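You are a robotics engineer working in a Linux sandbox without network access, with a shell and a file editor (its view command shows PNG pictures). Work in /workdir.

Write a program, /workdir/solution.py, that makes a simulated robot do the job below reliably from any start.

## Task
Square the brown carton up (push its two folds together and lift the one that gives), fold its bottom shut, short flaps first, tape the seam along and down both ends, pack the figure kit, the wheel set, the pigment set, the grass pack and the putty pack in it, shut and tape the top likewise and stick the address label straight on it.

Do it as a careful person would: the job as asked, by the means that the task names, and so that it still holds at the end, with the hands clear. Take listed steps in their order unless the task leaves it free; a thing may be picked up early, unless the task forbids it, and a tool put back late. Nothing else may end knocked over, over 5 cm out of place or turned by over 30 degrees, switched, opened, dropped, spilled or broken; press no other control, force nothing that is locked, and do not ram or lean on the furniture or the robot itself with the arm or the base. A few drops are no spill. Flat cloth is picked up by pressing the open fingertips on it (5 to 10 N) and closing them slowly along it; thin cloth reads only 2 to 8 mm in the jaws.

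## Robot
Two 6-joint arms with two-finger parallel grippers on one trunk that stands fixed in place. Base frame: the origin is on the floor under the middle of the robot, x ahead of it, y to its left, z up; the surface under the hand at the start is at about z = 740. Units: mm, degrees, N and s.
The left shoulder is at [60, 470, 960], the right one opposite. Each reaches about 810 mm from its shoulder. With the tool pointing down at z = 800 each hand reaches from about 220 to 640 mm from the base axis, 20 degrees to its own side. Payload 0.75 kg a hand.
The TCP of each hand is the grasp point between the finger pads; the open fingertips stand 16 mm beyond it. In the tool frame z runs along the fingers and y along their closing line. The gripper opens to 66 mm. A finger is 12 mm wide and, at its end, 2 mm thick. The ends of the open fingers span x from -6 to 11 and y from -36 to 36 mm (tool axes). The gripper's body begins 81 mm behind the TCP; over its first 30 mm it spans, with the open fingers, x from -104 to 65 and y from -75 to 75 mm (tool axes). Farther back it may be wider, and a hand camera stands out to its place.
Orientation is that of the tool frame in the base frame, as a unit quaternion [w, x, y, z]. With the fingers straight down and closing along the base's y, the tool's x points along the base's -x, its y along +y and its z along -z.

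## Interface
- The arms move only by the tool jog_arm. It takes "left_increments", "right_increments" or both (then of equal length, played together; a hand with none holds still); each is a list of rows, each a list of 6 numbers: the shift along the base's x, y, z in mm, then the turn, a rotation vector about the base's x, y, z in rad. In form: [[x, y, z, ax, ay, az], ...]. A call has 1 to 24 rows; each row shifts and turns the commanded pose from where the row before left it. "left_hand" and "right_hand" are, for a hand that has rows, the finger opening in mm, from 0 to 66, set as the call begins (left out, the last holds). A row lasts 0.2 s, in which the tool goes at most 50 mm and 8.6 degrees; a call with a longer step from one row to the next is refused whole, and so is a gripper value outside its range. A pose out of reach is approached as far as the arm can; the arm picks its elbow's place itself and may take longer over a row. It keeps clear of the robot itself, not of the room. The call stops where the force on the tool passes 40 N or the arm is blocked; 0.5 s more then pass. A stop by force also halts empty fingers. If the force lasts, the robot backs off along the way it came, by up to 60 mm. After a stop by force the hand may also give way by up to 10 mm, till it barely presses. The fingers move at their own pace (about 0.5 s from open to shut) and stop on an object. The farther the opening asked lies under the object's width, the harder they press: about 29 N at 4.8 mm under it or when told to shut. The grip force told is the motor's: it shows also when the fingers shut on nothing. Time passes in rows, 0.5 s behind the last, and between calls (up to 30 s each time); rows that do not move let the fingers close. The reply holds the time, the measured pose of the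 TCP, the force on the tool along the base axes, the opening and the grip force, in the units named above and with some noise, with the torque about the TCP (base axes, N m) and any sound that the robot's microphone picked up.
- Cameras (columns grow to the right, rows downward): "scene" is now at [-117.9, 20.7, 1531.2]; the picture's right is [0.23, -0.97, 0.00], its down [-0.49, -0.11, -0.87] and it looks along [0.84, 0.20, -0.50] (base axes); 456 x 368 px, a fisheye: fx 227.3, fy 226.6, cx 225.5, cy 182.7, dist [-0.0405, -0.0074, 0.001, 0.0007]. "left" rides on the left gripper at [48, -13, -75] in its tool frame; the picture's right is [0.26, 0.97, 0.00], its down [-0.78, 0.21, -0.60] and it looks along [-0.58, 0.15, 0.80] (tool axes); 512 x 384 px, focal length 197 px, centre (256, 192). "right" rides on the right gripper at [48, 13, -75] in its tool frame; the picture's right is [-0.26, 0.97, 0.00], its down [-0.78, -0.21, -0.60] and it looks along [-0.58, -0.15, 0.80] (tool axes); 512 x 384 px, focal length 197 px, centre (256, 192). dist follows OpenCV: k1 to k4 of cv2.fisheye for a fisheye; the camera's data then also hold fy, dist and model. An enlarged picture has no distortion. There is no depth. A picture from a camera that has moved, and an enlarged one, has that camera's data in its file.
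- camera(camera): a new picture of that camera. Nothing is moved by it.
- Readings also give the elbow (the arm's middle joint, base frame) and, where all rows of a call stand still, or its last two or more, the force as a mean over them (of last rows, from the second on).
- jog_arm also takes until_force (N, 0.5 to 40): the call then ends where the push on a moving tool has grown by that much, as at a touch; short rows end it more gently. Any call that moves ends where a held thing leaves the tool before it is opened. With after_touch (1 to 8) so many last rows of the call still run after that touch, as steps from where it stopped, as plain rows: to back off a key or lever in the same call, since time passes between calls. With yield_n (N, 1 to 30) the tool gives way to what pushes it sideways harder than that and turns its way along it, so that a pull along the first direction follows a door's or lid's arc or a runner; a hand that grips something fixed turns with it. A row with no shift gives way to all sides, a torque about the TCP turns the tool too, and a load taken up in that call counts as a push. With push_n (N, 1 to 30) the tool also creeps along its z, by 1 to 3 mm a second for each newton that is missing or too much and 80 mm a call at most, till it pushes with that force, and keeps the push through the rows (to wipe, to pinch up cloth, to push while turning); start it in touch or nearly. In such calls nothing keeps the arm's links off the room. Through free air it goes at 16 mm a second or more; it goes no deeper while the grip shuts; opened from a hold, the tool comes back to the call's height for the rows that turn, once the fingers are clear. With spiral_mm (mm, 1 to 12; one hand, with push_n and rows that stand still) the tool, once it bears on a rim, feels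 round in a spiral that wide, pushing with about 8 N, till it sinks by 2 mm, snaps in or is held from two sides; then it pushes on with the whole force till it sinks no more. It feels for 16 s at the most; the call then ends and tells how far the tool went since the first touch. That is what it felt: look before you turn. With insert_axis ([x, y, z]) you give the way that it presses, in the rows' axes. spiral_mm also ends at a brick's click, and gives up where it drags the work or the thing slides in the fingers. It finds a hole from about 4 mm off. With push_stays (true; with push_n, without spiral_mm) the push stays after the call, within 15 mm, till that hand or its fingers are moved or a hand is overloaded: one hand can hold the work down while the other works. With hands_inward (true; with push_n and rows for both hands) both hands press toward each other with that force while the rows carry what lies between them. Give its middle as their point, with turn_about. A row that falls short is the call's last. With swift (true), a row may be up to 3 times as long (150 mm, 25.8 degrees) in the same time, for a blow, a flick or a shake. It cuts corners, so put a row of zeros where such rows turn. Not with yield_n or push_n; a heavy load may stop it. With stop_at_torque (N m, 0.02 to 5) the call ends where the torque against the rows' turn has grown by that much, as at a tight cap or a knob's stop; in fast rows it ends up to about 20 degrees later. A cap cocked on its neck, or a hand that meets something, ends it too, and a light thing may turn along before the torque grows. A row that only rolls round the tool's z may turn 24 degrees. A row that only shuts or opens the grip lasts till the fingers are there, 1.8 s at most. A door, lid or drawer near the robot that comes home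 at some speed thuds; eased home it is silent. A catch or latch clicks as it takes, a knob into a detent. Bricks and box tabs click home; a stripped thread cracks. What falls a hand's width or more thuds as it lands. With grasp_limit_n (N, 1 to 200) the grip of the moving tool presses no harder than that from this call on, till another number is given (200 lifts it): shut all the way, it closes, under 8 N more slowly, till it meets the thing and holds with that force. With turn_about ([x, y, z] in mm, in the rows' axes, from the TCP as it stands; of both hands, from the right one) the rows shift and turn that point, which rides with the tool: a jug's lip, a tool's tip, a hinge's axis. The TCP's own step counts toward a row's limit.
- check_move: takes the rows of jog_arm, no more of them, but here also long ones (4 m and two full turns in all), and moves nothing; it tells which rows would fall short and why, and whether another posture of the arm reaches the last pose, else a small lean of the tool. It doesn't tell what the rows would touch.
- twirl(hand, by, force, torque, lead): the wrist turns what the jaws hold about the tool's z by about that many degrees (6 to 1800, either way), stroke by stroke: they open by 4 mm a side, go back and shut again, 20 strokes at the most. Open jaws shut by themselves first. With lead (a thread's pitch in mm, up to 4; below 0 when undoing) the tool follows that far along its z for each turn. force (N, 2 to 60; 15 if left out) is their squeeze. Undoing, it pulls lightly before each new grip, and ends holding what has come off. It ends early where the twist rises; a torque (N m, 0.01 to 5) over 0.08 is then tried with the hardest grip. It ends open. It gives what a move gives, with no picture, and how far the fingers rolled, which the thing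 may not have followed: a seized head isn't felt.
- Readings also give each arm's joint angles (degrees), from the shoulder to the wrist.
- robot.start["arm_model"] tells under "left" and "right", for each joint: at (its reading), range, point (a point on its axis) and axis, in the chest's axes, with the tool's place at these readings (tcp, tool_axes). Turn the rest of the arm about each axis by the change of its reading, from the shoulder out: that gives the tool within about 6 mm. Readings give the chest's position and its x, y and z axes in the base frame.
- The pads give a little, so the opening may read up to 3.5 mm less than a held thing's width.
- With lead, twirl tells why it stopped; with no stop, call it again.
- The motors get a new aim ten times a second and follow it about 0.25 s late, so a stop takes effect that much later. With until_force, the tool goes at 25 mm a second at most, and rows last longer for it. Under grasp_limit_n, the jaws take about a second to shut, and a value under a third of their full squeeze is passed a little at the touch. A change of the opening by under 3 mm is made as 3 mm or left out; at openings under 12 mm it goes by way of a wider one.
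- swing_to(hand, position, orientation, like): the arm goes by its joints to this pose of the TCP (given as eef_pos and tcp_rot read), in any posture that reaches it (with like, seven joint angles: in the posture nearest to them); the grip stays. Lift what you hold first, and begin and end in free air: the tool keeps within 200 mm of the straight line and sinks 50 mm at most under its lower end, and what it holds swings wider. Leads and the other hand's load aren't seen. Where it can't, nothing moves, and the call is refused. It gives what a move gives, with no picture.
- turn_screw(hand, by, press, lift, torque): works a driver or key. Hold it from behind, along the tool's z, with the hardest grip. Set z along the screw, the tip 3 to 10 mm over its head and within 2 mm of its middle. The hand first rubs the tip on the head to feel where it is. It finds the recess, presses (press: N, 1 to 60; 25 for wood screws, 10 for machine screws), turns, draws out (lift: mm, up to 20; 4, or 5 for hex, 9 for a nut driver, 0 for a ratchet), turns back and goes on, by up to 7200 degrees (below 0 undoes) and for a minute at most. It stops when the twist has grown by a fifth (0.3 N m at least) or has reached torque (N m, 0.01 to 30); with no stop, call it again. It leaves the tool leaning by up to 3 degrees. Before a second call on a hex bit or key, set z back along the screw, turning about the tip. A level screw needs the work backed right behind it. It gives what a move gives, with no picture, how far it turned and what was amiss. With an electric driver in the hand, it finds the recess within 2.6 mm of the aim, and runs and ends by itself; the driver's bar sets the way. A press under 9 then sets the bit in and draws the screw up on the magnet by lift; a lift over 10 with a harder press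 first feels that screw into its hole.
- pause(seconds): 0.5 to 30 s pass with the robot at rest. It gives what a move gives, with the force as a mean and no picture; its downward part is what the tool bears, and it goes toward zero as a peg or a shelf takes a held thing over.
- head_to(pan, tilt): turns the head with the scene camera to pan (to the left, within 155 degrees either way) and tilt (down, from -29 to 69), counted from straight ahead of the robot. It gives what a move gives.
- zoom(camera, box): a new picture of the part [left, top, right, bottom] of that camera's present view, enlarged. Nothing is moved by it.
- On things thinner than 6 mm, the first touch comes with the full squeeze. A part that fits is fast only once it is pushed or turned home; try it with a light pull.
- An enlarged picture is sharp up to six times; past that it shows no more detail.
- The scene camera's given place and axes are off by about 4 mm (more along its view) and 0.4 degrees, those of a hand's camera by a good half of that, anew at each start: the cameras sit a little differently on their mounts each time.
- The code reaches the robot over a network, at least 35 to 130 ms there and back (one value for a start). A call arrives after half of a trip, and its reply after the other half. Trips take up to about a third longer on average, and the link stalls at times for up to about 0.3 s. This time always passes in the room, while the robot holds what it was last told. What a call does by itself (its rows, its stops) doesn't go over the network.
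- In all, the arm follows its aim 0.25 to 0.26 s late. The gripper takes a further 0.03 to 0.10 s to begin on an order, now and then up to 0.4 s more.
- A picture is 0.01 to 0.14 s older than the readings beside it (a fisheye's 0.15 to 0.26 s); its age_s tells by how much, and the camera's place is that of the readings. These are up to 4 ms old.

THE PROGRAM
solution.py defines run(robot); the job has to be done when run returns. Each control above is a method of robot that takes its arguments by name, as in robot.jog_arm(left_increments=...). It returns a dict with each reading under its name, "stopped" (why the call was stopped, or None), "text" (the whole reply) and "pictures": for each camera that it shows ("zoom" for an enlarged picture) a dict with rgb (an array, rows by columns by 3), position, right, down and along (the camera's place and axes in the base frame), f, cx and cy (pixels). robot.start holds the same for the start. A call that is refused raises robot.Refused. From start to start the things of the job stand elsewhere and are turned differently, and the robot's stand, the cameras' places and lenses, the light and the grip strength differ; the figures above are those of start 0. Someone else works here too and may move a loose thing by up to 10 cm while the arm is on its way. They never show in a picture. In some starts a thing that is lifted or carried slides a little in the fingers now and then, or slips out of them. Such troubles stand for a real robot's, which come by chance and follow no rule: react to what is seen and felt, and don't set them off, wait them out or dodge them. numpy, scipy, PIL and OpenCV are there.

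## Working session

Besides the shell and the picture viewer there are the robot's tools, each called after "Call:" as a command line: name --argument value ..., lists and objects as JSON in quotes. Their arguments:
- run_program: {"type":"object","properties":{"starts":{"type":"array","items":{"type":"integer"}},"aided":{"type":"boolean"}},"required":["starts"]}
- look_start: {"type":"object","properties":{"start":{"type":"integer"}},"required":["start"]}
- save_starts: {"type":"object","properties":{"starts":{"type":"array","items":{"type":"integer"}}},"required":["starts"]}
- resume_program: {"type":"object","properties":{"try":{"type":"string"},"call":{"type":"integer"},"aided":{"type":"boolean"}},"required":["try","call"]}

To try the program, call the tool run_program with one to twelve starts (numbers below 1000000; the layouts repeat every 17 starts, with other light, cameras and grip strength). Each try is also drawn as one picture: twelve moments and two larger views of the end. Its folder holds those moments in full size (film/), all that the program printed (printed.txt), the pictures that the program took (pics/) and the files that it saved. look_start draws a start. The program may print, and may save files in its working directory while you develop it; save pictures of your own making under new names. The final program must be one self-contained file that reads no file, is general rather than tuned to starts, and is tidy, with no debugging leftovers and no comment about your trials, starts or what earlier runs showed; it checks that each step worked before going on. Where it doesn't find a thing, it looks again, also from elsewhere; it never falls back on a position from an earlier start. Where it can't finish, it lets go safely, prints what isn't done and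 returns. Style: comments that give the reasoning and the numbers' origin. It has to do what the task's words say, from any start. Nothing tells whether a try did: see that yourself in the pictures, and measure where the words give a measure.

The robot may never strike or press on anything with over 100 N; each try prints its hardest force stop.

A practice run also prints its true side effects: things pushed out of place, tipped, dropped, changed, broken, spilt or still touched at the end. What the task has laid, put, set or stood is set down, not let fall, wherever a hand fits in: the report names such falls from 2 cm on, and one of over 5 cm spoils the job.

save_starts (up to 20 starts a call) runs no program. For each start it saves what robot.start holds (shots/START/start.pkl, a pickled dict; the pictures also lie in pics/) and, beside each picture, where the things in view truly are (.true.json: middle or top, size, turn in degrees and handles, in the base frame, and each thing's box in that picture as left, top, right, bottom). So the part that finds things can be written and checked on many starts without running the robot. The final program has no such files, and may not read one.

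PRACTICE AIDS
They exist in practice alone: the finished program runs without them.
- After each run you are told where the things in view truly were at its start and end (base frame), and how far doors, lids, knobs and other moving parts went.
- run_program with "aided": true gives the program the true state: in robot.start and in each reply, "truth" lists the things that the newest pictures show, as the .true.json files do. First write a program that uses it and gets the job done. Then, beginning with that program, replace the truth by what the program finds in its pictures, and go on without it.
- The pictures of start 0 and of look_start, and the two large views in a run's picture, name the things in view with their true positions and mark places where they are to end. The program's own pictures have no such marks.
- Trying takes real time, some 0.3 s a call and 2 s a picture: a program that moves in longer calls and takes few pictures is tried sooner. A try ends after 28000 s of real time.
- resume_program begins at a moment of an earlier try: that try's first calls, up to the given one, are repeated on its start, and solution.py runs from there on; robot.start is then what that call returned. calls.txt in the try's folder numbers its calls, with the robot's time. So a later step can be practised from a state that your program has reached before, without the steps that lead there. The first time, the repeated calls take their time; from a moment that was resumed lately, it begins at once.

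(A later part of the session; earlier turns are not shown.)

View /workdir/v/a.png

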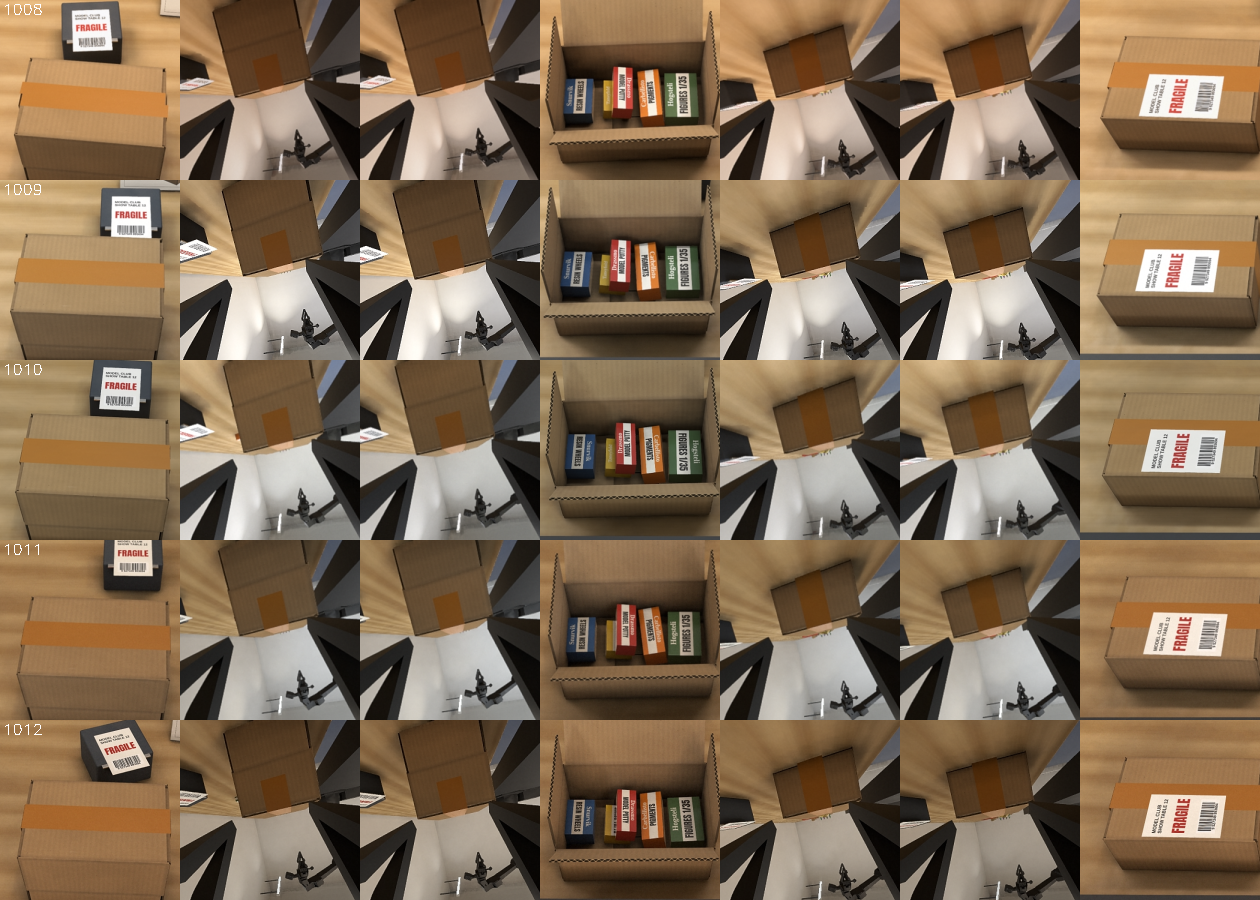

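```bash
cd /workdir && cat judge.py && ls
```

```text
"""judge.py run: per start one row: bottom seam, its two walls, packed carton, top's two walls, end"""
import sys,glob,cv2,numpy as np
rows=[]
for r in sorted(glob.glob(f'/workdir/runs/{sys.argv[1]}_start*')):
    if len(sys.argv)>2 and r.split('start')[1] not in sys.argv[2:]: continue
    C=[l.split() for l in open(r+'/calls.txt')]; C=[(int(c[0]),float(c[1]),c[3]) for c in C]
    Z=sorted(glob.glob(r+'/pics/*_zoom.png'),key=lambda f:int(f.split('/')[-1].split('_')[0])); H=sorted(glob.glob(r+'/pics/*_right.png'),key=lambda f:int(f.split('/')[-1].split('_')[0]))[1:]
    zi=np.cumsum([c[2]=='zoom' for c in C])-1
    cams=[i for i,c in enumerate(C) if c[2]=='camera'][1:]
    longs=[i for i in range(1,len(C)) if C[i][2]=='pause' and C[i][1]-C[i-1][1]>24]
    marks=sorted([(i,'cam') for i in cams]+[(i,'hold') for i in longs]+[(len(C)-1,'end')]); last=0; o=[]
    for i,k in marks: o.append(f'{k}+{i-last}'); last=i
    print(r.split('/')[-1],' '.join(o),open(r+'/printed.txt').read().strip()[:200])
    def z(i): return cv2.resize(cv2.imread(Z[i])[40:-40,40:-40],(180,180),interpolation=cv2.INTER_AREA)
    def h(k): return cv2.resize(cv2.imread(H[k])[0:300,106:406],(180,180),interpolation=cv2.INTER_AREA)
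    ims=[]
    try:
        ims+=[z(zi[cams[1]]),h(0),h(1)]
        ims+=[z(zi[next(i for i in longs if i>cams[1])]-2)]
        ims+=[h(-2),h(-1)]
    except Exception as e: print('  incomplete',repr(e))
    ims+=[z(len(Z)-1)]
    while len(ims)<7: ims.append(0*ims[0])
    row=np.hstack(ims); cv2.putText(row,r.split('start')[1],(2,14),0,.5,(255,255,255),1); rows.append(row)
cv2.imwrite('/workdir/v/a.png',np.vstack(rows))
G
L
M
S
astdiff.py
boxset.py
cal.py
cal2.py
cal3.py
cal4.py
calx.py
col.py
dev.py
e0.py
e1.py
e2.py
e3.py
ed.py
env.py
final.py
fmax.py
gunfit.py
header.txt
judge.py
lib0.py
lib1.py
mc.py
mk.py
mos.py
pics
pk.py
pv.py
runs
shots
solution.py
src
src_old1
src_old2
src_old3
start0
stubs.py
t.py
t2.py
v
vw.py
```

Call:
run_program --starts '[1013,1014,1015,1016,1017,1018,1019]'

```text
start 1013: the program ran to its end; ended at 1706 s after 770 calls; force stops 0; side effects: none; picture: runs/103_start1013/film.png
truly, at the start (base frame, mm): brown carton middle [351.0, -120.0, 742.0], turned -98.0 degrees; figure kit middle [381.0, 65.0, 753.0], turned -100.0 degrees; brown carton inside top [312.0, -115.0, 818.0], turned -98.0 degrees; wheel set middle [498.0, 176.0, 755.0], turned 157.0 degrees; pigment set middle [281.0, 237.0, 757.0], turned -33.0 degrees; grass pack middle [616.0, 133.0, 752.0], turned 173.0 degrees; putty pack middle [480.0, 79.0, 754.0], turned -5.0 degrees; address label middle [538.0, -34.0, 815.0], turned -87.0 degrees; brown carton left wall middle [356.0, -86.0, 748.0], turned to 2.0 degrees (shut 90.0, open 0.0); brown carton left bottom flap middle [277.0, -74.0, 748.0], turned to 0.0 degrees (shut 90.0, open 0.0); brown carton front bottom flap middle [268.0, -108.0, 742.0], turned to 0.0 degrees (shut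 90.0, open 0.0); brown carton back wall middle [330.0, -269.0, 751.0], turned to 178.0 degrees (shut 90.0, open 0.0); brown carton left top flap middle [435.0, -97.0, 748.0], turned to 0.0 degrees (shut 90.0, open 0.0); brown carton front top flap middle [434.0, -132.0, 742.0], turned to 0.0 degrees (shut 90.0, open 0.0); brown carton back bottom flap middle [247.0, -257.0, 751.0], turned to 0.0 degrees (shut 90.0, open 0.0); label feeder middle [564.0, -32.0, 777.0], turned -87.0 degrees
truly, at the end (base frame, mm): brown carton middle [418.0, 204.0, 787.0], turned -90.0 degrees; figure kit middle [327.0, 286.0, 760.0], turned 178.0 degrees; brown carton inside top [341.0, 205.0, 748.0], turned -90.0 degrees; wheel set middle [323.0, 117.0, 762.0], turned 0.0 degrees; pigment set middle [322.0, 231.0, 763.0], turned -180.0 degrees; grass pack middle [325.0, 176.0, 758.0], turned 0.0 degrees; putty pack middle [324.0, 190.0, 783.0], turned 179.0 degrees; address label middle [313.0, 206.0, 835.0], turned -1.0 degrees; brown carton left top flap middle [342.0, 278.0, 829.0], turned to 90.0 degrees (shut 90.0, open 0.0); brown carton back top flap middle [303.0, 205.0, 833.0], turned to 90.3 degrees (shut 90.0, open 0.0); brown carton left wall middle [342.0, 317.0, 787.0], turned to 89.9 degrees (shut 90.0, open 0.0); brown carton front top flap middle [380.0, 205.0, 833.0], turned to 90.2 degrees (shut 90.0, open 0.0); brown carton back wall middle [264.0, 205.0, 787.0], turned to 90.1 degrees (shut 90.0, open 0.0); brown carton right top flap middle [341.0, 131.0, 829.0], turned to 90.0 degrees (shut 90.0, open 0.0); red tape gun middle [451.0, -507.0, 769.0], turned -4.0 degrees; brown carton back bottom flap middle [303.0, 205.0, 742.0], turned to 90.0 degrees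 (shut 90.0, open 0.0)
truly, parts that move: brown carton left wall turns from 90 (shut) to 0 (open) degrees: 2 at the start, 2 to 132.9 on the way, 89.9 at the end; brown carton left bottom flap turns from 90 (shut) to 0 (open) degrees: 0 at the start, 0 to 137.1 on the way, 89.7 at the end; brown carton front bottom flap turns from 90 (shut) to 0 (open) degrees: 0 at the start, -0.1 to 90.3 on the way, 90 at the end; brown carton back wall turns from 90 (shut) to 0 (open) degrees: 178 at the start, 47.1 to 178 on the way, 90.1 at the end; brown carton left top flap turns from 90 (shut) to 0 (open) degrees: 0 at the start, -0.1 to 136.5 on the way, 90 at the end; brown carton front top flap turns from 90 (shut) to 0 (open) degrees: 0 at the start, -75.2 to 90.3 on the way, 90.2 at the end; brown carton back bottom flap turns from 90 (shut) to 0 (open) degrees: 0 at the start, 0 to 90.3 on the way, 90 at the end; brown carton back top flap turns from 90 (shut) to 0 (open) degrees: 0 at the start, -74.2 to 90.3 on the way, 90.3 at the end
The carton is packed, taped and labelled.

start 1014: the program ran to its end; ended at 1733 s after 779 calls; force stops 0; side effects: none; picture: runs/103_start1014/film.png
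truly, at the start (base frame, mm): brown carton middle [405.0, -121.0, 742.0], turned -102.0 degrees; figure kit middle [330.0, 89.0, 753.0], turned 138.0 degrees; brown carton inside top [366.0, -112.0, 818.0], turned -102.0 degrees; wheel set middle [257.0, 185.0, 755.0], turned 4.0 degrees; pigment set middle [410.0, 255.0, 757.0], turned -94.0 degrees; grass pack middle [429.0, 128.0, 752.0], turned -166.0 degrees; putty pack middle [634.0, 90.0, 754.0], turned -168.0 degrees; address label middle [579.0, -36.0, 815.0], turned -99.0 degrees; brown carton front bottom flap middle [323.0, -103.0, 742.0], turned to 0.0 degrees (shut 90.0, open 0.0); brown carton left bottom flap middle [334.0, -70.0, 748.0], turned to 0.0 degrees (shut 90.0, open 0.0); brown carton back bottom flap middle [292.0, -250.0, 751.0], turned to 0.0 degrees (shut 90.0, open 0.0); brown carton left wall middle [412.0, -86.0, 748.0], turned to 2.0 degrees (shut 90.0, open 0.0); brown carton back wall middle [373.0, -267.0, 751.0], turned to 178.0 degrees (shut 90.0, open 0.0); brown carton left top flap middle [490.0, -103.0, 748.0], turned to 0.0 degrees (shut 90.0, open 0.0); brown carton front top flap middle [487.0, -138.0, 742.0], turned to 0.0 degrees (shut 90.0, open 0.0); brown carton back top flap middle [455.0, -285.0, 751.0], turned to 0.0 degrees (shut 90.0, open 0.0)
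truly, at the end (base frame, mm): brown carton middle [418.0, 209.0, 787.0], turned -90.0 degrees; figure kit middle [320.0, 286.0, 760.0], turned -1.0 degrees; brown carton inside top [341.0, 209.0, 748.0], turned -90.0 degrees; wheel set middle [320.0, 121.0, 762.0], turned 0.0 degrees; pigment set middle [316.0, 235.0, 763.0], turned -177.0 degrees; grass pack middle [323.0, 180.0, 758.0], turned 0.0 degrees; putty pack middle [321.0, 196.0, 782.0], turned 1.0 degrees; address label middle [310.0, 209.0, 835.0], turned 1.0 degrees; brown carton left top flap middle [340.0, 283.0, 829.0], turned to 90.0 degrees (shut 90.0, open 0.0); brown carton back top flap middle [302.0, 209.0, 833.0], turned to 90.3 degrees (shut 90.0, open 0.0); brown carton left wall middle [340.0, 321.0, 787.0], turned to 90.0 degrees (shut 90.0, open 0.0); brown carton front top flap middle [379.0, 209.0, 833.0], turned to 90.2 degrees (shut 90.0, open 0.0); brown carton back wall middle [264.0, 209.0, 787.0], turned to 90.0 degrees (shut 90.0, open 0.0); red tape gun middle [377.0, -473.0, 769.0], turned -15.0 degrees; brown carton right top flap middle [341.0, 135.0, 829.0], turned to 90.0 degrees (shut 90.0, open 0.0); brown carton left bottom flap middle [340.0, 283.0, 745.0], turned to 89.7 degrees (shut 90.0, open 0.0)
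truly, parts that move: brown carton front bottom flap turns from 90 (shut) to 0 (open) degrees: 0 at the start, 0 to 90.3 on the way, 90 at the end; brown carton left bottom flap turns from 90 (shut) to 0 (open) degrees: 0 at the start, 0 to 137.1 on the way, 89.7 at the end; brown carton back bottom flap turns from 90 (shut) to 0 (open) degrees: 0 at the start, 0 to 90.3 on the way, 90 at the end; brown carton left wall turns from 90 (shut) to 0 (open) degrees: 2 at the start, 2 to 132.2 on the way, 90 at the end; brown carton back wall turns from 90 (shut) to 0 (open) degrees: 178 at the start, 47.8 to 178 on the way, 90 at the end; brown carton left top flap turns from 90 (shut) to 0 (open) degrees: 0 at the start, 0 to 136.6 on the way, 90 at the end; brown carton front top flap turns from 90 (shut) to 0 (open) degrees: 0 at the start, -76.1 to 90.3 on the way, 90.2 at the end; brown carton back top flap turns from 90 (shut) to 0 (open) degrees: 0 at the start, -75 to 90.3 on the way, 90.3 at the end
The carton is packed, taped and labelled.

start 1015: the program ran to its end; ended at 1630 s after 751 calls; force stops 0; side effects: none; picture: runs/103_start1015/film.png
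truly, at the start (base frame, mm): brown carton middle [313.0, -110.0, 742.0], turned -93.0 degrees; figure kit middle [271.0, 135.0, 753.0], turned -77.0 degrees; brown carton inside top [274.0, -108.0, 818.0], turned -93.0 degrees; wheel set middle [362.0, 69.0, 755.0], turned -110.0 degrees; pigment set middle [367.0, 155.0, 757.0], turned 10.0 degrees; grass pack middle [450.0, 55.0, 752.0], turned -116.0 degrees; putty pack middle [640.0, 121.0, 754.0], turned -11.0 degrees; address label middle [630.0, -46.0, 815.0], turned -81.0 degrees; brown carton back top flap middle [390.0, -264.0, 751.0], turned to 0.0 degrees (shut 90.0, open 0.0); brown carton back wall middle [306.0, -260.0, 751.0], turned to 178.0 degrees (shut 90.0, open 0.0); brown carton front top flap middle [397.0, -114.0, 742.0], turned to 0.0 degrees (shut 90.0, open 0.0); brown carton left top flap middle [395.0, -79.0, 748.0], turned to 0.0 degrees (shut 90.0, open 0.0); brown carton left wall middle [315.0, -75.0, 748.0], turned to 2.0 degrees (shut 90.0, open 0.0); brown carton back bottom flap middle [222.0, -256.0, 751.0], turned to 0.0 degrees (shut 90.0, open 0.0); brown carton left bottom flap middle [235.0, -71.0, 748.0], turned to 0.0 degrees (shut 90.0, open 0.0); red tape gun middle [425.0, -458.0, 769.0], turned 1.0 degrees
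truly, at the end (base frame, mm): brown carton middle [420.0, 201.0, 787.0], turned -91.0 degrees; figure kit middle [322.0, 281.0, 760.0], turned -2.0 degrees; brown carton inside top [343.0, 203.0, 748.0], turned -91.0 degrees; wheel set middle [320.0, 116.0, 762.0], turned 178.0 degrees; pigment set middle [321.0, 230.0, 763.0], turned -180.0 degrees; grass pack middle [322.0, 175.0, 758.0], turned 178.0 degrees; putty pack middle [322.0, 190.0, 782.0], turned 178.0 degrees; address label middle [313.0, 205.0, 835.0], turned -1.0 degrees; brown carton left top flap middle [344.0, 277.0, 829.0], turned to 90.0 degrees (shut 90.0, open 0.0); brown carton back top flap middle [304.0, 204.0, 833.0], turned to 90.3 degrees (shut 90.0, open 0.0); brown carton left wall middle [345.0, 315.0, 787.0], turned to 89.9 degrees (shut 90.0, open 0.0); brown carton front top flap middle [382.0, 202.0, 833.0], turned to 90.2 degrees (shut 90.0, open 0.0); brown carton back wall middle [266.0, 204.0, 787.0], turned to 90.1 degrees (shut 90.0, open 0.0); brown carton right top flap middle [341.0, 129.0, 829.0], turned to 90.0 degrees (shut 90.0, open 0.0); brown carton left bottom flap middle [344.0, 277.0, 745.0], turned to 89.7 degrees (shut 90.0, open 0.0); red tape gun middle [426.0, -461.0, 769.0], turned 2.0 degrees
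truly, parts that move: brown carton back top flap turns from 90 (shut) to 0 (open) degrees: 0 at the start, -78.6 to 90.3 on the way, 90.3 at the end; brown carton back wall turns from 90 (shut) to 0 (open) degrees: 178 at the start, 47.5 to 178 on the way, 90.1 at the end; brown carton front top flap turns from 90 (shut) to 0 (open) degrees: 0 at the start, -73.8 to 90.3 on the way, 90.2 at the end; brown carton left top flap turns from 90 (shut) to 0 (open) degrees: 0 at the start, 0 to 136.6 on the way, 90 at the end; brown carton left wall turns from 90 (shut) to 0 (open) degrees: 2 at the start, 2 to 132.5 on the way, 89.9 at the end; brown carton back bottom flap turns from 90 (shut) to 0 (open) degrees: 0 at the start, 0 to 90.3 on the way, 90 at the end; brown carton left bottom flap turns from 90 (shut) to 0 (open) degrees: 0 at the start, 0 to 137.3 on the way, 89.7 at the end; brown carton front bottom flap turns from 90 (shut) to 0 (open) degrees: 0 at the start, 0 to 90.3 on the way, 90 at the end
The carton is packed, taped and labelled.

start 1016: the program ran to its end; ended at 248 s after 198 calls; force stops 0; side effects: none; picture: runs/103_start1016/film.png
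truly, at the start (base frame, mm): brown carton middle [385.0, -167.0, 742.0], turned -118.0 degrees; figure kit middle [279.0, 139.0, 753.0], turned -36.0 degrees; brown carton inside top [350.0, -148.0, 818.0], turned -118.0 degrees; wheel set middle [421.0, 245.0, 755.0], turned -142.0 degrees; pigment set middle [341.0, 44.0, 757.0], turned 156.0 degrees; grass pack middle [458.0, 70.0, 752.0], turned -113.0 degrees; putty pack middle [617.0, 85.0, 754.0], turned -105.0 degrees; address label middle [581.0, -35.0, 815.0], turned -88.0 degrees; brown carton left wall middle [402.0, -136.0, 748.0], turned to 2.0 degrees (shut 90.0, open 0.0); brown carton back wall middle [315.0, -299.0, 751.0], turned to 178.0 degrees (shut 90.0, open 0.0); brown carton front top flap middle [459.0, -206.0, 742.0], turned to 0.0 degrees (shut 90.0, open 0.0); brown carton front bottom flap middle [311.0, -127.0, 742.0], turned to 0.0 degrees (shut 90.0, open 0.0); brown carton left top flap middle [472.0, -173.0, 748.0], turned to 0.0 degrees (shut 90.0, open 0.0); brown carton left bottom flap middle [331.0, -98.0, 748.0], turned to 0.0 degrees (shut 90.0, open 0.0); brown carton back top flap middle [389.0, -338.0, 751.0], turned to 0.0 degrees (shut 90.0, open 0.0); brown carton back bottom flap middle [241.0, -259.0, 751.0], turned to 0.0 degrees (shut 90.0, open 0.0)
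truly, at the end (base frame, mm): brown carton middle [385.0, -167.0, 742.0], turned -118.0 degrees; figure kit middle [426.0, 562.0, 753.0], turned 1.0 degrees; brown carton inside top [350.0, -148.0, 818.0], turned -118.0 degrees; wheel set middle [547.0, 612.0, 755.0], turned -179.0 degrees; pigment set middle [341.0, 44.0, 757.0], turned 156.0 degrees; grass pack middle [458.0, 70.0, 752.0], turned -113.0 degrees; putty pack middle [698.0, 121.0, 754.0], turned -105.0 degrees; address label middle [581.0, -35.0, 815.0], turned -88.0 degrees; brown carton back wall middle [315.0, -299.0, 751.0], turned to 178.0 degrees (shut 90.0, open 0.0); red tape gun middle [395.0, -468.0, 769.0], turned -3.0 degrees; brown carton back top flap middle [389.0, -338.0, 751.0], turned to 0.0 degrees (shut 90.0, open 0.0); brown carton back bottom flap middle [241.0, -259.0, 751.0], turned to 0.0 degrees (shut 90.0, open 0.0)
truly, parts that move: brown carton left wall turns from 90 (shut) to 0 (open) degrees: 2 at the start, 2 to 2 on the way, 2 at the end; brown carton back wall turns from 90 (shut) to 0 (open) degrees: 178 at the start, 178 to 178 on the way, 178 at the end; brown carton front top flap turns from 90 (shut) to 0 (open) degrees: 0 at the start, 0 to 0 on the way, 0 at the end; brown carton front bottom flap turns from 90 (shut) to 0 (open) degrees: 0 at the start, 0 to 0 on the way, 0 at the end; brown carton left top flap turns from 90 (shut) to 0 (open) degrees: 0 at the start, 0 to 0 on the way, 0 at the end; brown carton left bottom flap turns from 90 (shut) to 0 (open) degrees: 0 at the start, 0 to 0 on the way, 0 at the end; brown carton back top flap turns from 90 (shut) to 0 (open) degrees: 0 at the start, 0 to 0 on the way, 0 at the end; brown carton back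 bottom flap turns from 90 (shut) to 0 (open) degrees: 0 at the start, 0 to 0 on the way, 0 at the end
Stopped, because the putty pack lies out of reach. Not done: clear the work spot; square the carton up; stand it up; fold the bottom flaps; tape half of the bottom seam; turn the carton across; turn it on; tape the rest of the bottom seam; turn it over; open its top wide; pack the five packs; fold the top flaps; tape half of the top seam; turn the carton across; turn it on; tape the rest of the top seam; push the carton aside; stick the label on.

start 1017: the program ran to its end; ended at 1682 s after 762 calls; force stops 0; side effects: none; picture: runs/103_start1017/film.png
truly, at the start (base frame, mm): brown carton middle [359.0, -111.0, 742.0], turned -74.0 degrees; figure kit middle [278.0, 76.0, 753.0], turned -161.0 degrees; brown carton inside top [321.0, -122.0, 818.0], turned -74.0 degrees; wheel set middle [403.0, 176.0, 755.0], turned 91.0 degrees; pigment set middle [259.0, 215.0, 757.0], turned -80.0 degrees; grass pack middle [504.0, 273.0, 752.0], turned -68.0 degrees; putty pack middle [518.0, 166.0, 754.0], turned 85.0 degrees; address label middle [537.0, 12.0, 815.0], turned -79.0 degrees; brown carton back wall middle [401.0, -255.0, 751.0], turned to 178.0 degrees (shut 90.0, open 0.0); brown carton back top flap middle [482.0, -232.0, 751.0], turned to 0.0 degrees (shut 90.0, open 0.0); brown carton back bottom flap middle [321.0, -279.0, 751.0], turned to 0.0 degrees (shut 90.0, open 0.0); brown carton left wall middle [350.0, -78.0, 748.0], turned to 2.0 degrees (shut 90.0, open 0.0); brown carton front top flap middle [440.0, -88.0, 742.0], turned to 0.0 degrees (shut 90.0, open 0.0); brown carton front bottom flap middle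 [279.0, -135.0, 742.0], turned to 0.0 degrees (shut 90.0, open 0.0); brown carton left top flap middle [426.0, -55.0, 748.0], turned to 0.0 degrees (shut 90.0, open 0.0); brown carton left bottom flap middle [273.0, -100.0, 748.0], turned to 0.0 degrees (shut 90.0, open 0.0)
truly, at the end (base frame, mm): brown carton middle [421.0, 205.0, 787.0], turned -91.0 degrees; figure kit middle [323.0, 286.0, 760.0], turned -179.0 degrees; brown carton inside top [344.0, 206.0, 748.0], turned -91.0 degrees; wheel set middle [322.0, 118.0, 762.0], turned -1.0 degrees; pigment set middle [324.0, 235.0, 763.0], turned 5.0 degrees; grass pack middle [319.0, 178.0, 758.0], turned -180.0 degrees; putty pack middle [324.0, 194.0, 782.0], turned 1.0 degrees; address label middle [315.0, 204.0, 835.0], turned -1.0 degrees; brown carton left top flap middle [345.0, 280.0, 829.0], turned to 90.0 degrees (shut 90.0, open 0.0); brown carton back top flap middle [306.0, 206.0, 833.0], turned to 90.3 degrees (shut 90.0, open 0.0); brown carton left wall middle [346.0, 318.0, 787.0], turned to 89.9 degrees (shut 90.0, open 0.0); brown carton front top flap middle [383.0, 206.0, 833.0], turned to 90.2 degrees (shut 90.0, open 0.0); red tape gun middle [353.0, -458.0, 769.0], turned -3.0 degrees; brown carton back wall middle [267.0, 207.0, 787.0], turned to 90.1 degrees (shut 90.0, open 0.0); brown carton right top flap middle [343.0, 132.0, 829.0], turned to 90.0 degrees (shut 90.0, open 0.0); brown carton back bottom flap middle [306.0, 206.0, 742.0], turned to 90.0 degrees (shut 90.0, open 0.0)
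truly, parts that move: brown carton back wall turns from 90 (shut) to 0 (open) degrees: 178 at the start, 47 to 178 on the way, 90.1 at the end; brown carton back top flap turns from 90 (shut) to 0 (open) degrees: 0 at the start, -79.1 to 90.3 on the way, 90.3 at the end; brown carton back bottom flap turns from 90 (shut) to 0 (open) degrees: 0 at the start, 0 to 90.3 on the way, 90 at the end; brown carton left wall turns from 90 (shut) to 0 (open) degrees: 2 at the start, 2 to 133 on the way, 89.9 at the end; brown carton front top flap turns from 90 (shut) to 0 (open) degrees: 0 at the start, -75.3 to 90.3 on the way, 90.2 at the end; brown carton front bottom flap turns from 90 (shut) to 0 (open) degrees: 0 at the start, 0 to 90.3 on the way, 90 at the end; brown carton left top flap turns from 90 (shut) to 0 (open) degrees: 0 at the start, 0 to 136.5 on the way, 90 at the end; brown carton left bottom flap turns from 90 (shut) to 0 (open) degrees: 0 at the start, 0 to 137.5 on the way, 89.7 at the end
The carton is packed, taped and labelled.

start 1018: the program ran to its end; ended at 1716 s after 824 calls; force stops 0; side effects: none; picture: runs/103_start1018/film.png
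truly, at the start (base frame, mm): brown carton middle [304.0, -99.0, 742.0], turned -83.0 degrees; figure kit middle [253.0, 132.0, 753.0], turned -163.0 degrees; brown carton inside top [265.0, -104.0, 818.0], turned -83.0 degrees; wheel set middle [395.0, 213.0, 755.0], turned -154.0 degrees; pigment set middle [538.0, 81.0, 757.0], turned -78.0 degrees; grass pack middle [608.0, 181.0, 752.0], turned 179.0 degrees; putty pack middle [384.0, 87.0, 754.0], turned 74.0 degrees; address label middle [576.0, -65.0, 815.0], turned -90.0 degrees; brown carton left wall middle [300.0, -64.0, 748.0], turned to 2.0 degrees (shut 90.0, open 0.0); brown carton front top flap middle [388.0, -89.0, 742.0], turned to 0.0 degrees (shut 90.0, open 0.0); brown carton back wall middle [322.0, -248.0, 751.0], turned to 178.0 degrees (shut 90.0, open 0.0); brown carton left top flap middle [380.0, -55.0, 748.0], turned to 0.0 degrees (shut 90.0, open 0.0); brown carton back top flap middle [405.0, -238.0, 751.0], turned to 0.0 degrees (shut 90.0, open 0.0); brown carton front bottom flap middle [221.0, -109.0, 742.0], turned to 0.0 degrees (shut 90.0, open 0.0); brown carton left bottom flap middle [221.0, -73.0, 748.0], turned to 0.0 degrees (shut 90.0, open 0.0); brown carton back bottom flap middle [238.0, -258.0, 751.0], turned to 0.0 degrees (shut 90.0, open 0.0)
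truly, at the end (base frame, mm): brown carton middle [422.0, 205.0, 787.0], turned -91.0 degrees; figure kit middle [329.0, 284.0, 760.0], turned 179.0 degrees; brown carton inside top [345.0, 206.0, 748.0], turned -91.0 degrees; wheel set middle [320.0, 119.0, 762.0], turned -1.0 degrees; pigment set middle [325.0, 234.0, 763.0], turned -178.0 degrees; grass pack middle [320.0, 178.0, 758.0], turned -1.0 degrees; putty pack middle [321.0, 192.0, 783.0], turned 0.0 degrees; address label middle [314.0, 207.0, 835.0], turned -1.0 degrees; brown carton left top flap middle [346.0, 280.0, 829.0], turned to 90.0 degrees (shut 90.0, open 0.0); brown carton back top flap middle [306.0, 207.0, 833.0], turned to 90.3 degrees (shut 90.0, open 0.0); brown carton left wall middle [346.0, 318.0, 787.0], turned to 90.2 degrees (shut 90.0, open 0.0); brown carton front top flap middle [384.0, 206.0, 833.0], turned to 90.2 degrees (shut 90.0, open 0.0); brown carton back wall middle [268.0, 208.0, 787.0], turned to 89.8 degrees (shut 90.0, open 0.0); brown carton right top flap middle [344.0, 133.0, 829.0], turned to 90.0 degrees (shut 90.0, open 0.0); red tape gun middle [403.0, -502.0, 769.0], turned -16.0 degrees; brown carton back bottom flap middle [306.0, 207.0, 742.0], turned to 90.0 degrees (shut 90.0, open 0.0)
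truly, parts that move: brown carton left wall turns from 90 (shut) to 0 (open) degrees: 2 at the start, 2 to 132.8 on the way, 90.2 at the end; brown carton front top flap turns from 90 (shut) to 0 (open) degrees: 0 at the start, -78.8 to 90.3 on the way, 90.2 at the end; brown carton back wall turns from 90 (shut) to 0 (open) degrees: 178 at the start, 47.2 to 178 on the way, 89.8 at the end; brown carton left top flap turns from 90 (shut) to 0 (open) degrees: 0 at the start, 0 to 136.6 on the way, 90 at the end; brown carton back top flap turns from 90 (shut) to 0 (open) degrees: 0 at the start, -79.7 to 90.3 on the way, 90.3 at the end; brown carton front bottom flap turns from 90 (shut) to 0 (open) degrees: 0 at the start, 0 to 90.3 on the way, 90 at the end; brown carton left bottom flap turns from 90 (shut) to 0 (open) degrees: 0 at the start, 0 to 137.9 on the way, 89.7 at the end; brown carton back bottom flap turns from 90 (shut) to 0 (open) degrees: 0 at the start, 0 to 90.3 on the way, 90 at the end
The carton is packed, taped and labelled.

start 1019: the program ran to its end; ended at 1671 s after 761 calls; force stops 0; side effects: none; picture: runs/103_start1019/film.png
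truly, at the start (base frame, mm): figure kit middle [242.0, 119.0, 753.0], turned -99.0 degrees; brown carton inside top [348.0, -84.0, 818.0], turned -89.0 degrees; wheel set middle [432.0, 258.0, 755.0], turned -81.0 degrees; pigment set middle [372.0, 104.0, 757.0], turned 86.0 degrees; grass pack middle [616.0, 116.0, 752.0], turned 179.0 degrees; putty pack middle [470.0, 131.0, 754.0], turned -125.0 degrees; address label middle [549.0, 0.0, 815.0], turned -97.0 degrees; brown carton left bottom flap middle [307.0, -50.0, 748.0], turned to 0.0 degrees (shut 90.0, open 0.0); brown carton front bottom flap middle [304.0, -85.0, 742.0], turned to 0.0 degrees (shut 90.0, open 0.0); brown carton left wall middle [387.0, -48.0, 748.0], turned to 2.0 degrees (shut 90.0, open 0.0); brown carton back bottom flap middle [307.0, -235.0, 751.0], turned to 0.0 degrees (shut 90.0, open 0.0); brown carton back wall middle [391.0, -233.0, 751.0], turned to 178.0 degrees (shut 90.0, open 0.0); brown carton left top flap middle [467.0, -47.0, 748.0], turned to 0.0 degrees (shut 90.0, open 0.0); brown carton front top flap middle [471.0, -82.0, 742.0], turned to 0.0 degrees (shut 90.0, open 0.0); brown carton back top flap middle [474.0, -232.0, 751.0], turned to 0.0 degrees (shut 90.0, open 0.0); label feeder middle [575.0, -3.0, 777.0], turned -97.0 degrees
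truly, at the end (base frame, mm): brown carton middle [419.0, 207.0, 787.0], turned -90.0 degrees; wheel set middle [324.0, 119.0, 762.0], turned 180.0 degrees; address label middle [306.0, 206.0, 835.0], turned -1.0 degrees; brown carton left top flap middle [343.0, 281.0, 829.0], turned to 90.0 degrees (shut 90.0, open 0.0); brown carton back top flap middle [304.0, 207.0, 833.0], turned to 90.3 degrees (shut 90.0, open 0.0); brown carton left wall middle [343.0, 319.0, 787.0], turned to 89.9 degrees (shut 90.0, open 0.0); brown carton front top flap middle [381.0, 207.0, 833.0], turned to 90.2 degrees (shut 90.0, open 0.0); red tape gun middle [349.0, -433.0, 769.0], turned -2.0 degrees; brown carton back wall middle [265.0, 207.0, 787.0], turned to 90.1 degrees (shut 90.0, open 0.0); brown carton right top flap middle [342.0, 134.0, 829.0], turned to 90.0 degrees (shut 90.0, open 0.0); brown carton back bottom flap middle [304.0, 207.0, 742.0], turned to 90.0 degrees (shut 90.0, open 0.0)
truly, parts that move: brown carton left bottom flap turns from 90 (shut) to 0 (open) degrees: 0 at the start, 0 to 137.4 on the way, 89.7 at the end; brown carton front bottom flap turns from 90 (shut) to 0 (open) degrees: 0 at the start, 0 to 90.3 on the way, 90 at the end; brown carton left wall turns from 90 (shut) to 0 (open) degrees: 2 at the start, 2 to 131.9 on the way, 89.9 at the end; brown carton back bottom flap turns from 90 (shut) to 0 (open) degrees: 0 at the start, 0 to 90.3 on the way, 90 at the end; brown carton back wall turns from 90 (shut) to 0 (open) degrees: 178 at the start, 48.1 to 178 on the way, 90.1 at the end; brown carton left top flap turns from 90 (shut) to 0 (open) degrees: 0 at the start, 0 to 136.5 on the way, 90 at the end; brown carton front top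 flap turns from 90 (shut) to 0 (open) degrees: 0 at the start, -74.7 to 90.3 on the way, 90.2 at the end; brown carton back top flap turns from 90 (shut) to 0 (open) degrees: 0 at the start, -72.9 to 90.3 on the way, 90.3 at the end
The carton is packed, taped and labelled.
```

```bash
cd /workdir && cmp solution.py v/final2.py && python3 judge.py 103; ls runs/103_start1016 runs/103_start1016/pics | head -80; wc -l src/*
```

```text
103_start1013 hold+193 hold+30 hold+18 cam+62 cam+86 hold+166 hold+14 cam+62 cam+85 end+53 The carton is packed, taped and labelled.
103_start1014 hold+202 hold+30 hold+18 cam+62 cam+86 hold+166 hold+14 cam+62 cam+86 end+52 The carton is packed, taped and labelled.
103_start1015 hold+173 hold+30 hold+18 cam+62 cam+85 hold+166 hold+16 cam+62 cam+85 end+53 The carton is packed, taped and labelled.
103_start1016 end+197 Stopped, because the putty pack lies out of reach. Not done: clear the work spot; square the carton up; stand it up; fold the bottom flaps; tape half of the bottom seam; turn the carton across; turn i
  incomplete IndexError('list index out of range')
103_start1017 hold+186 hold+30 hold+18 cam+62 cam+85 hold+166 hold+14 cam+62 cam+85 end+53 The carton is packed, taped and labelled.
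103_start1018 hold+215 hold+30 hold+18 cam+76 cam+88 hold+166 hold+14 cam+76 cam+87 end+53 The carton is packed, taped and labelled.
103_start1019 hold+185 hold+30 hold+18 cam+62 cam+86 hold+166 hold+14 cam+62 cam+85 end+52 The carton is packed, taped and labelled.
runs/103_start1016:
calls.txt
film
film.png
pics
printed.txt
solution.py

runs/103_start1016/pics:
000_left.json
000_left.png
000_right.json
000_right.png
000_scene.json
000_scene.png
002_scene.json
002_scene.png
005_zoom.json
005_zoom.png
006_zoom.json
006_zoom.png
010_zoom.json
010_zoom.png
011_zoom.json
011_zoom.png
014_zoom.json
014_zoom.png
016_zoom.json
016_zoom.png
019_zoom.json
019_zoom.png
020_zoom.json
020_zoom.png
024_zoom.json
024_zoom.png
025_zoom.json
025_zoom.png
028_zoom.json
028_zoom.png
030_zoom.json
030_zoom.png
033_zoom.json
033_zoom.png
034_zoom.json
034_zoom.png
038_zoom.json
038_zoom.png
039_zoom.json
039_zoom.png
043_zoom.json
043_zoom.png
052_zoom.json
052_zoom.png
053_zoom.json
053_zoom.png
054_zoom.json
054_zoom.png
055_zoom.json
055_zoom.png
059_zoom.json
059_zoom.png
062_zoom.json
062_zoom.png
077_zoom.json
077_zoom.png
078_zoom.json
078_zoom.png
079_zoom.json
079_zoom.png
083_zoom.json
083_zoom.png
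086_zoom.json
086_zoom.png
100_zoom.json
100_zoom.png
101_zoom.json
101_zoom.png
102_zoom.json
102_zoom.png
106_zoom.json
  137 src/10_geom.py
  264 src/20_arm.py
  243 src/30_eye.py
  147 src/35_shapes.py
  104 src/48_see_packs.py
  114 src/50_packs.py
   65 src/58_see_carton.py
  334 src/60_carton.py
   46 src/65_packing.py
   56 src/68_see_gun.py
  190 src/70_tape.py
  122 src/80_label.py
   67 src/90_run.py
 1889 total
```

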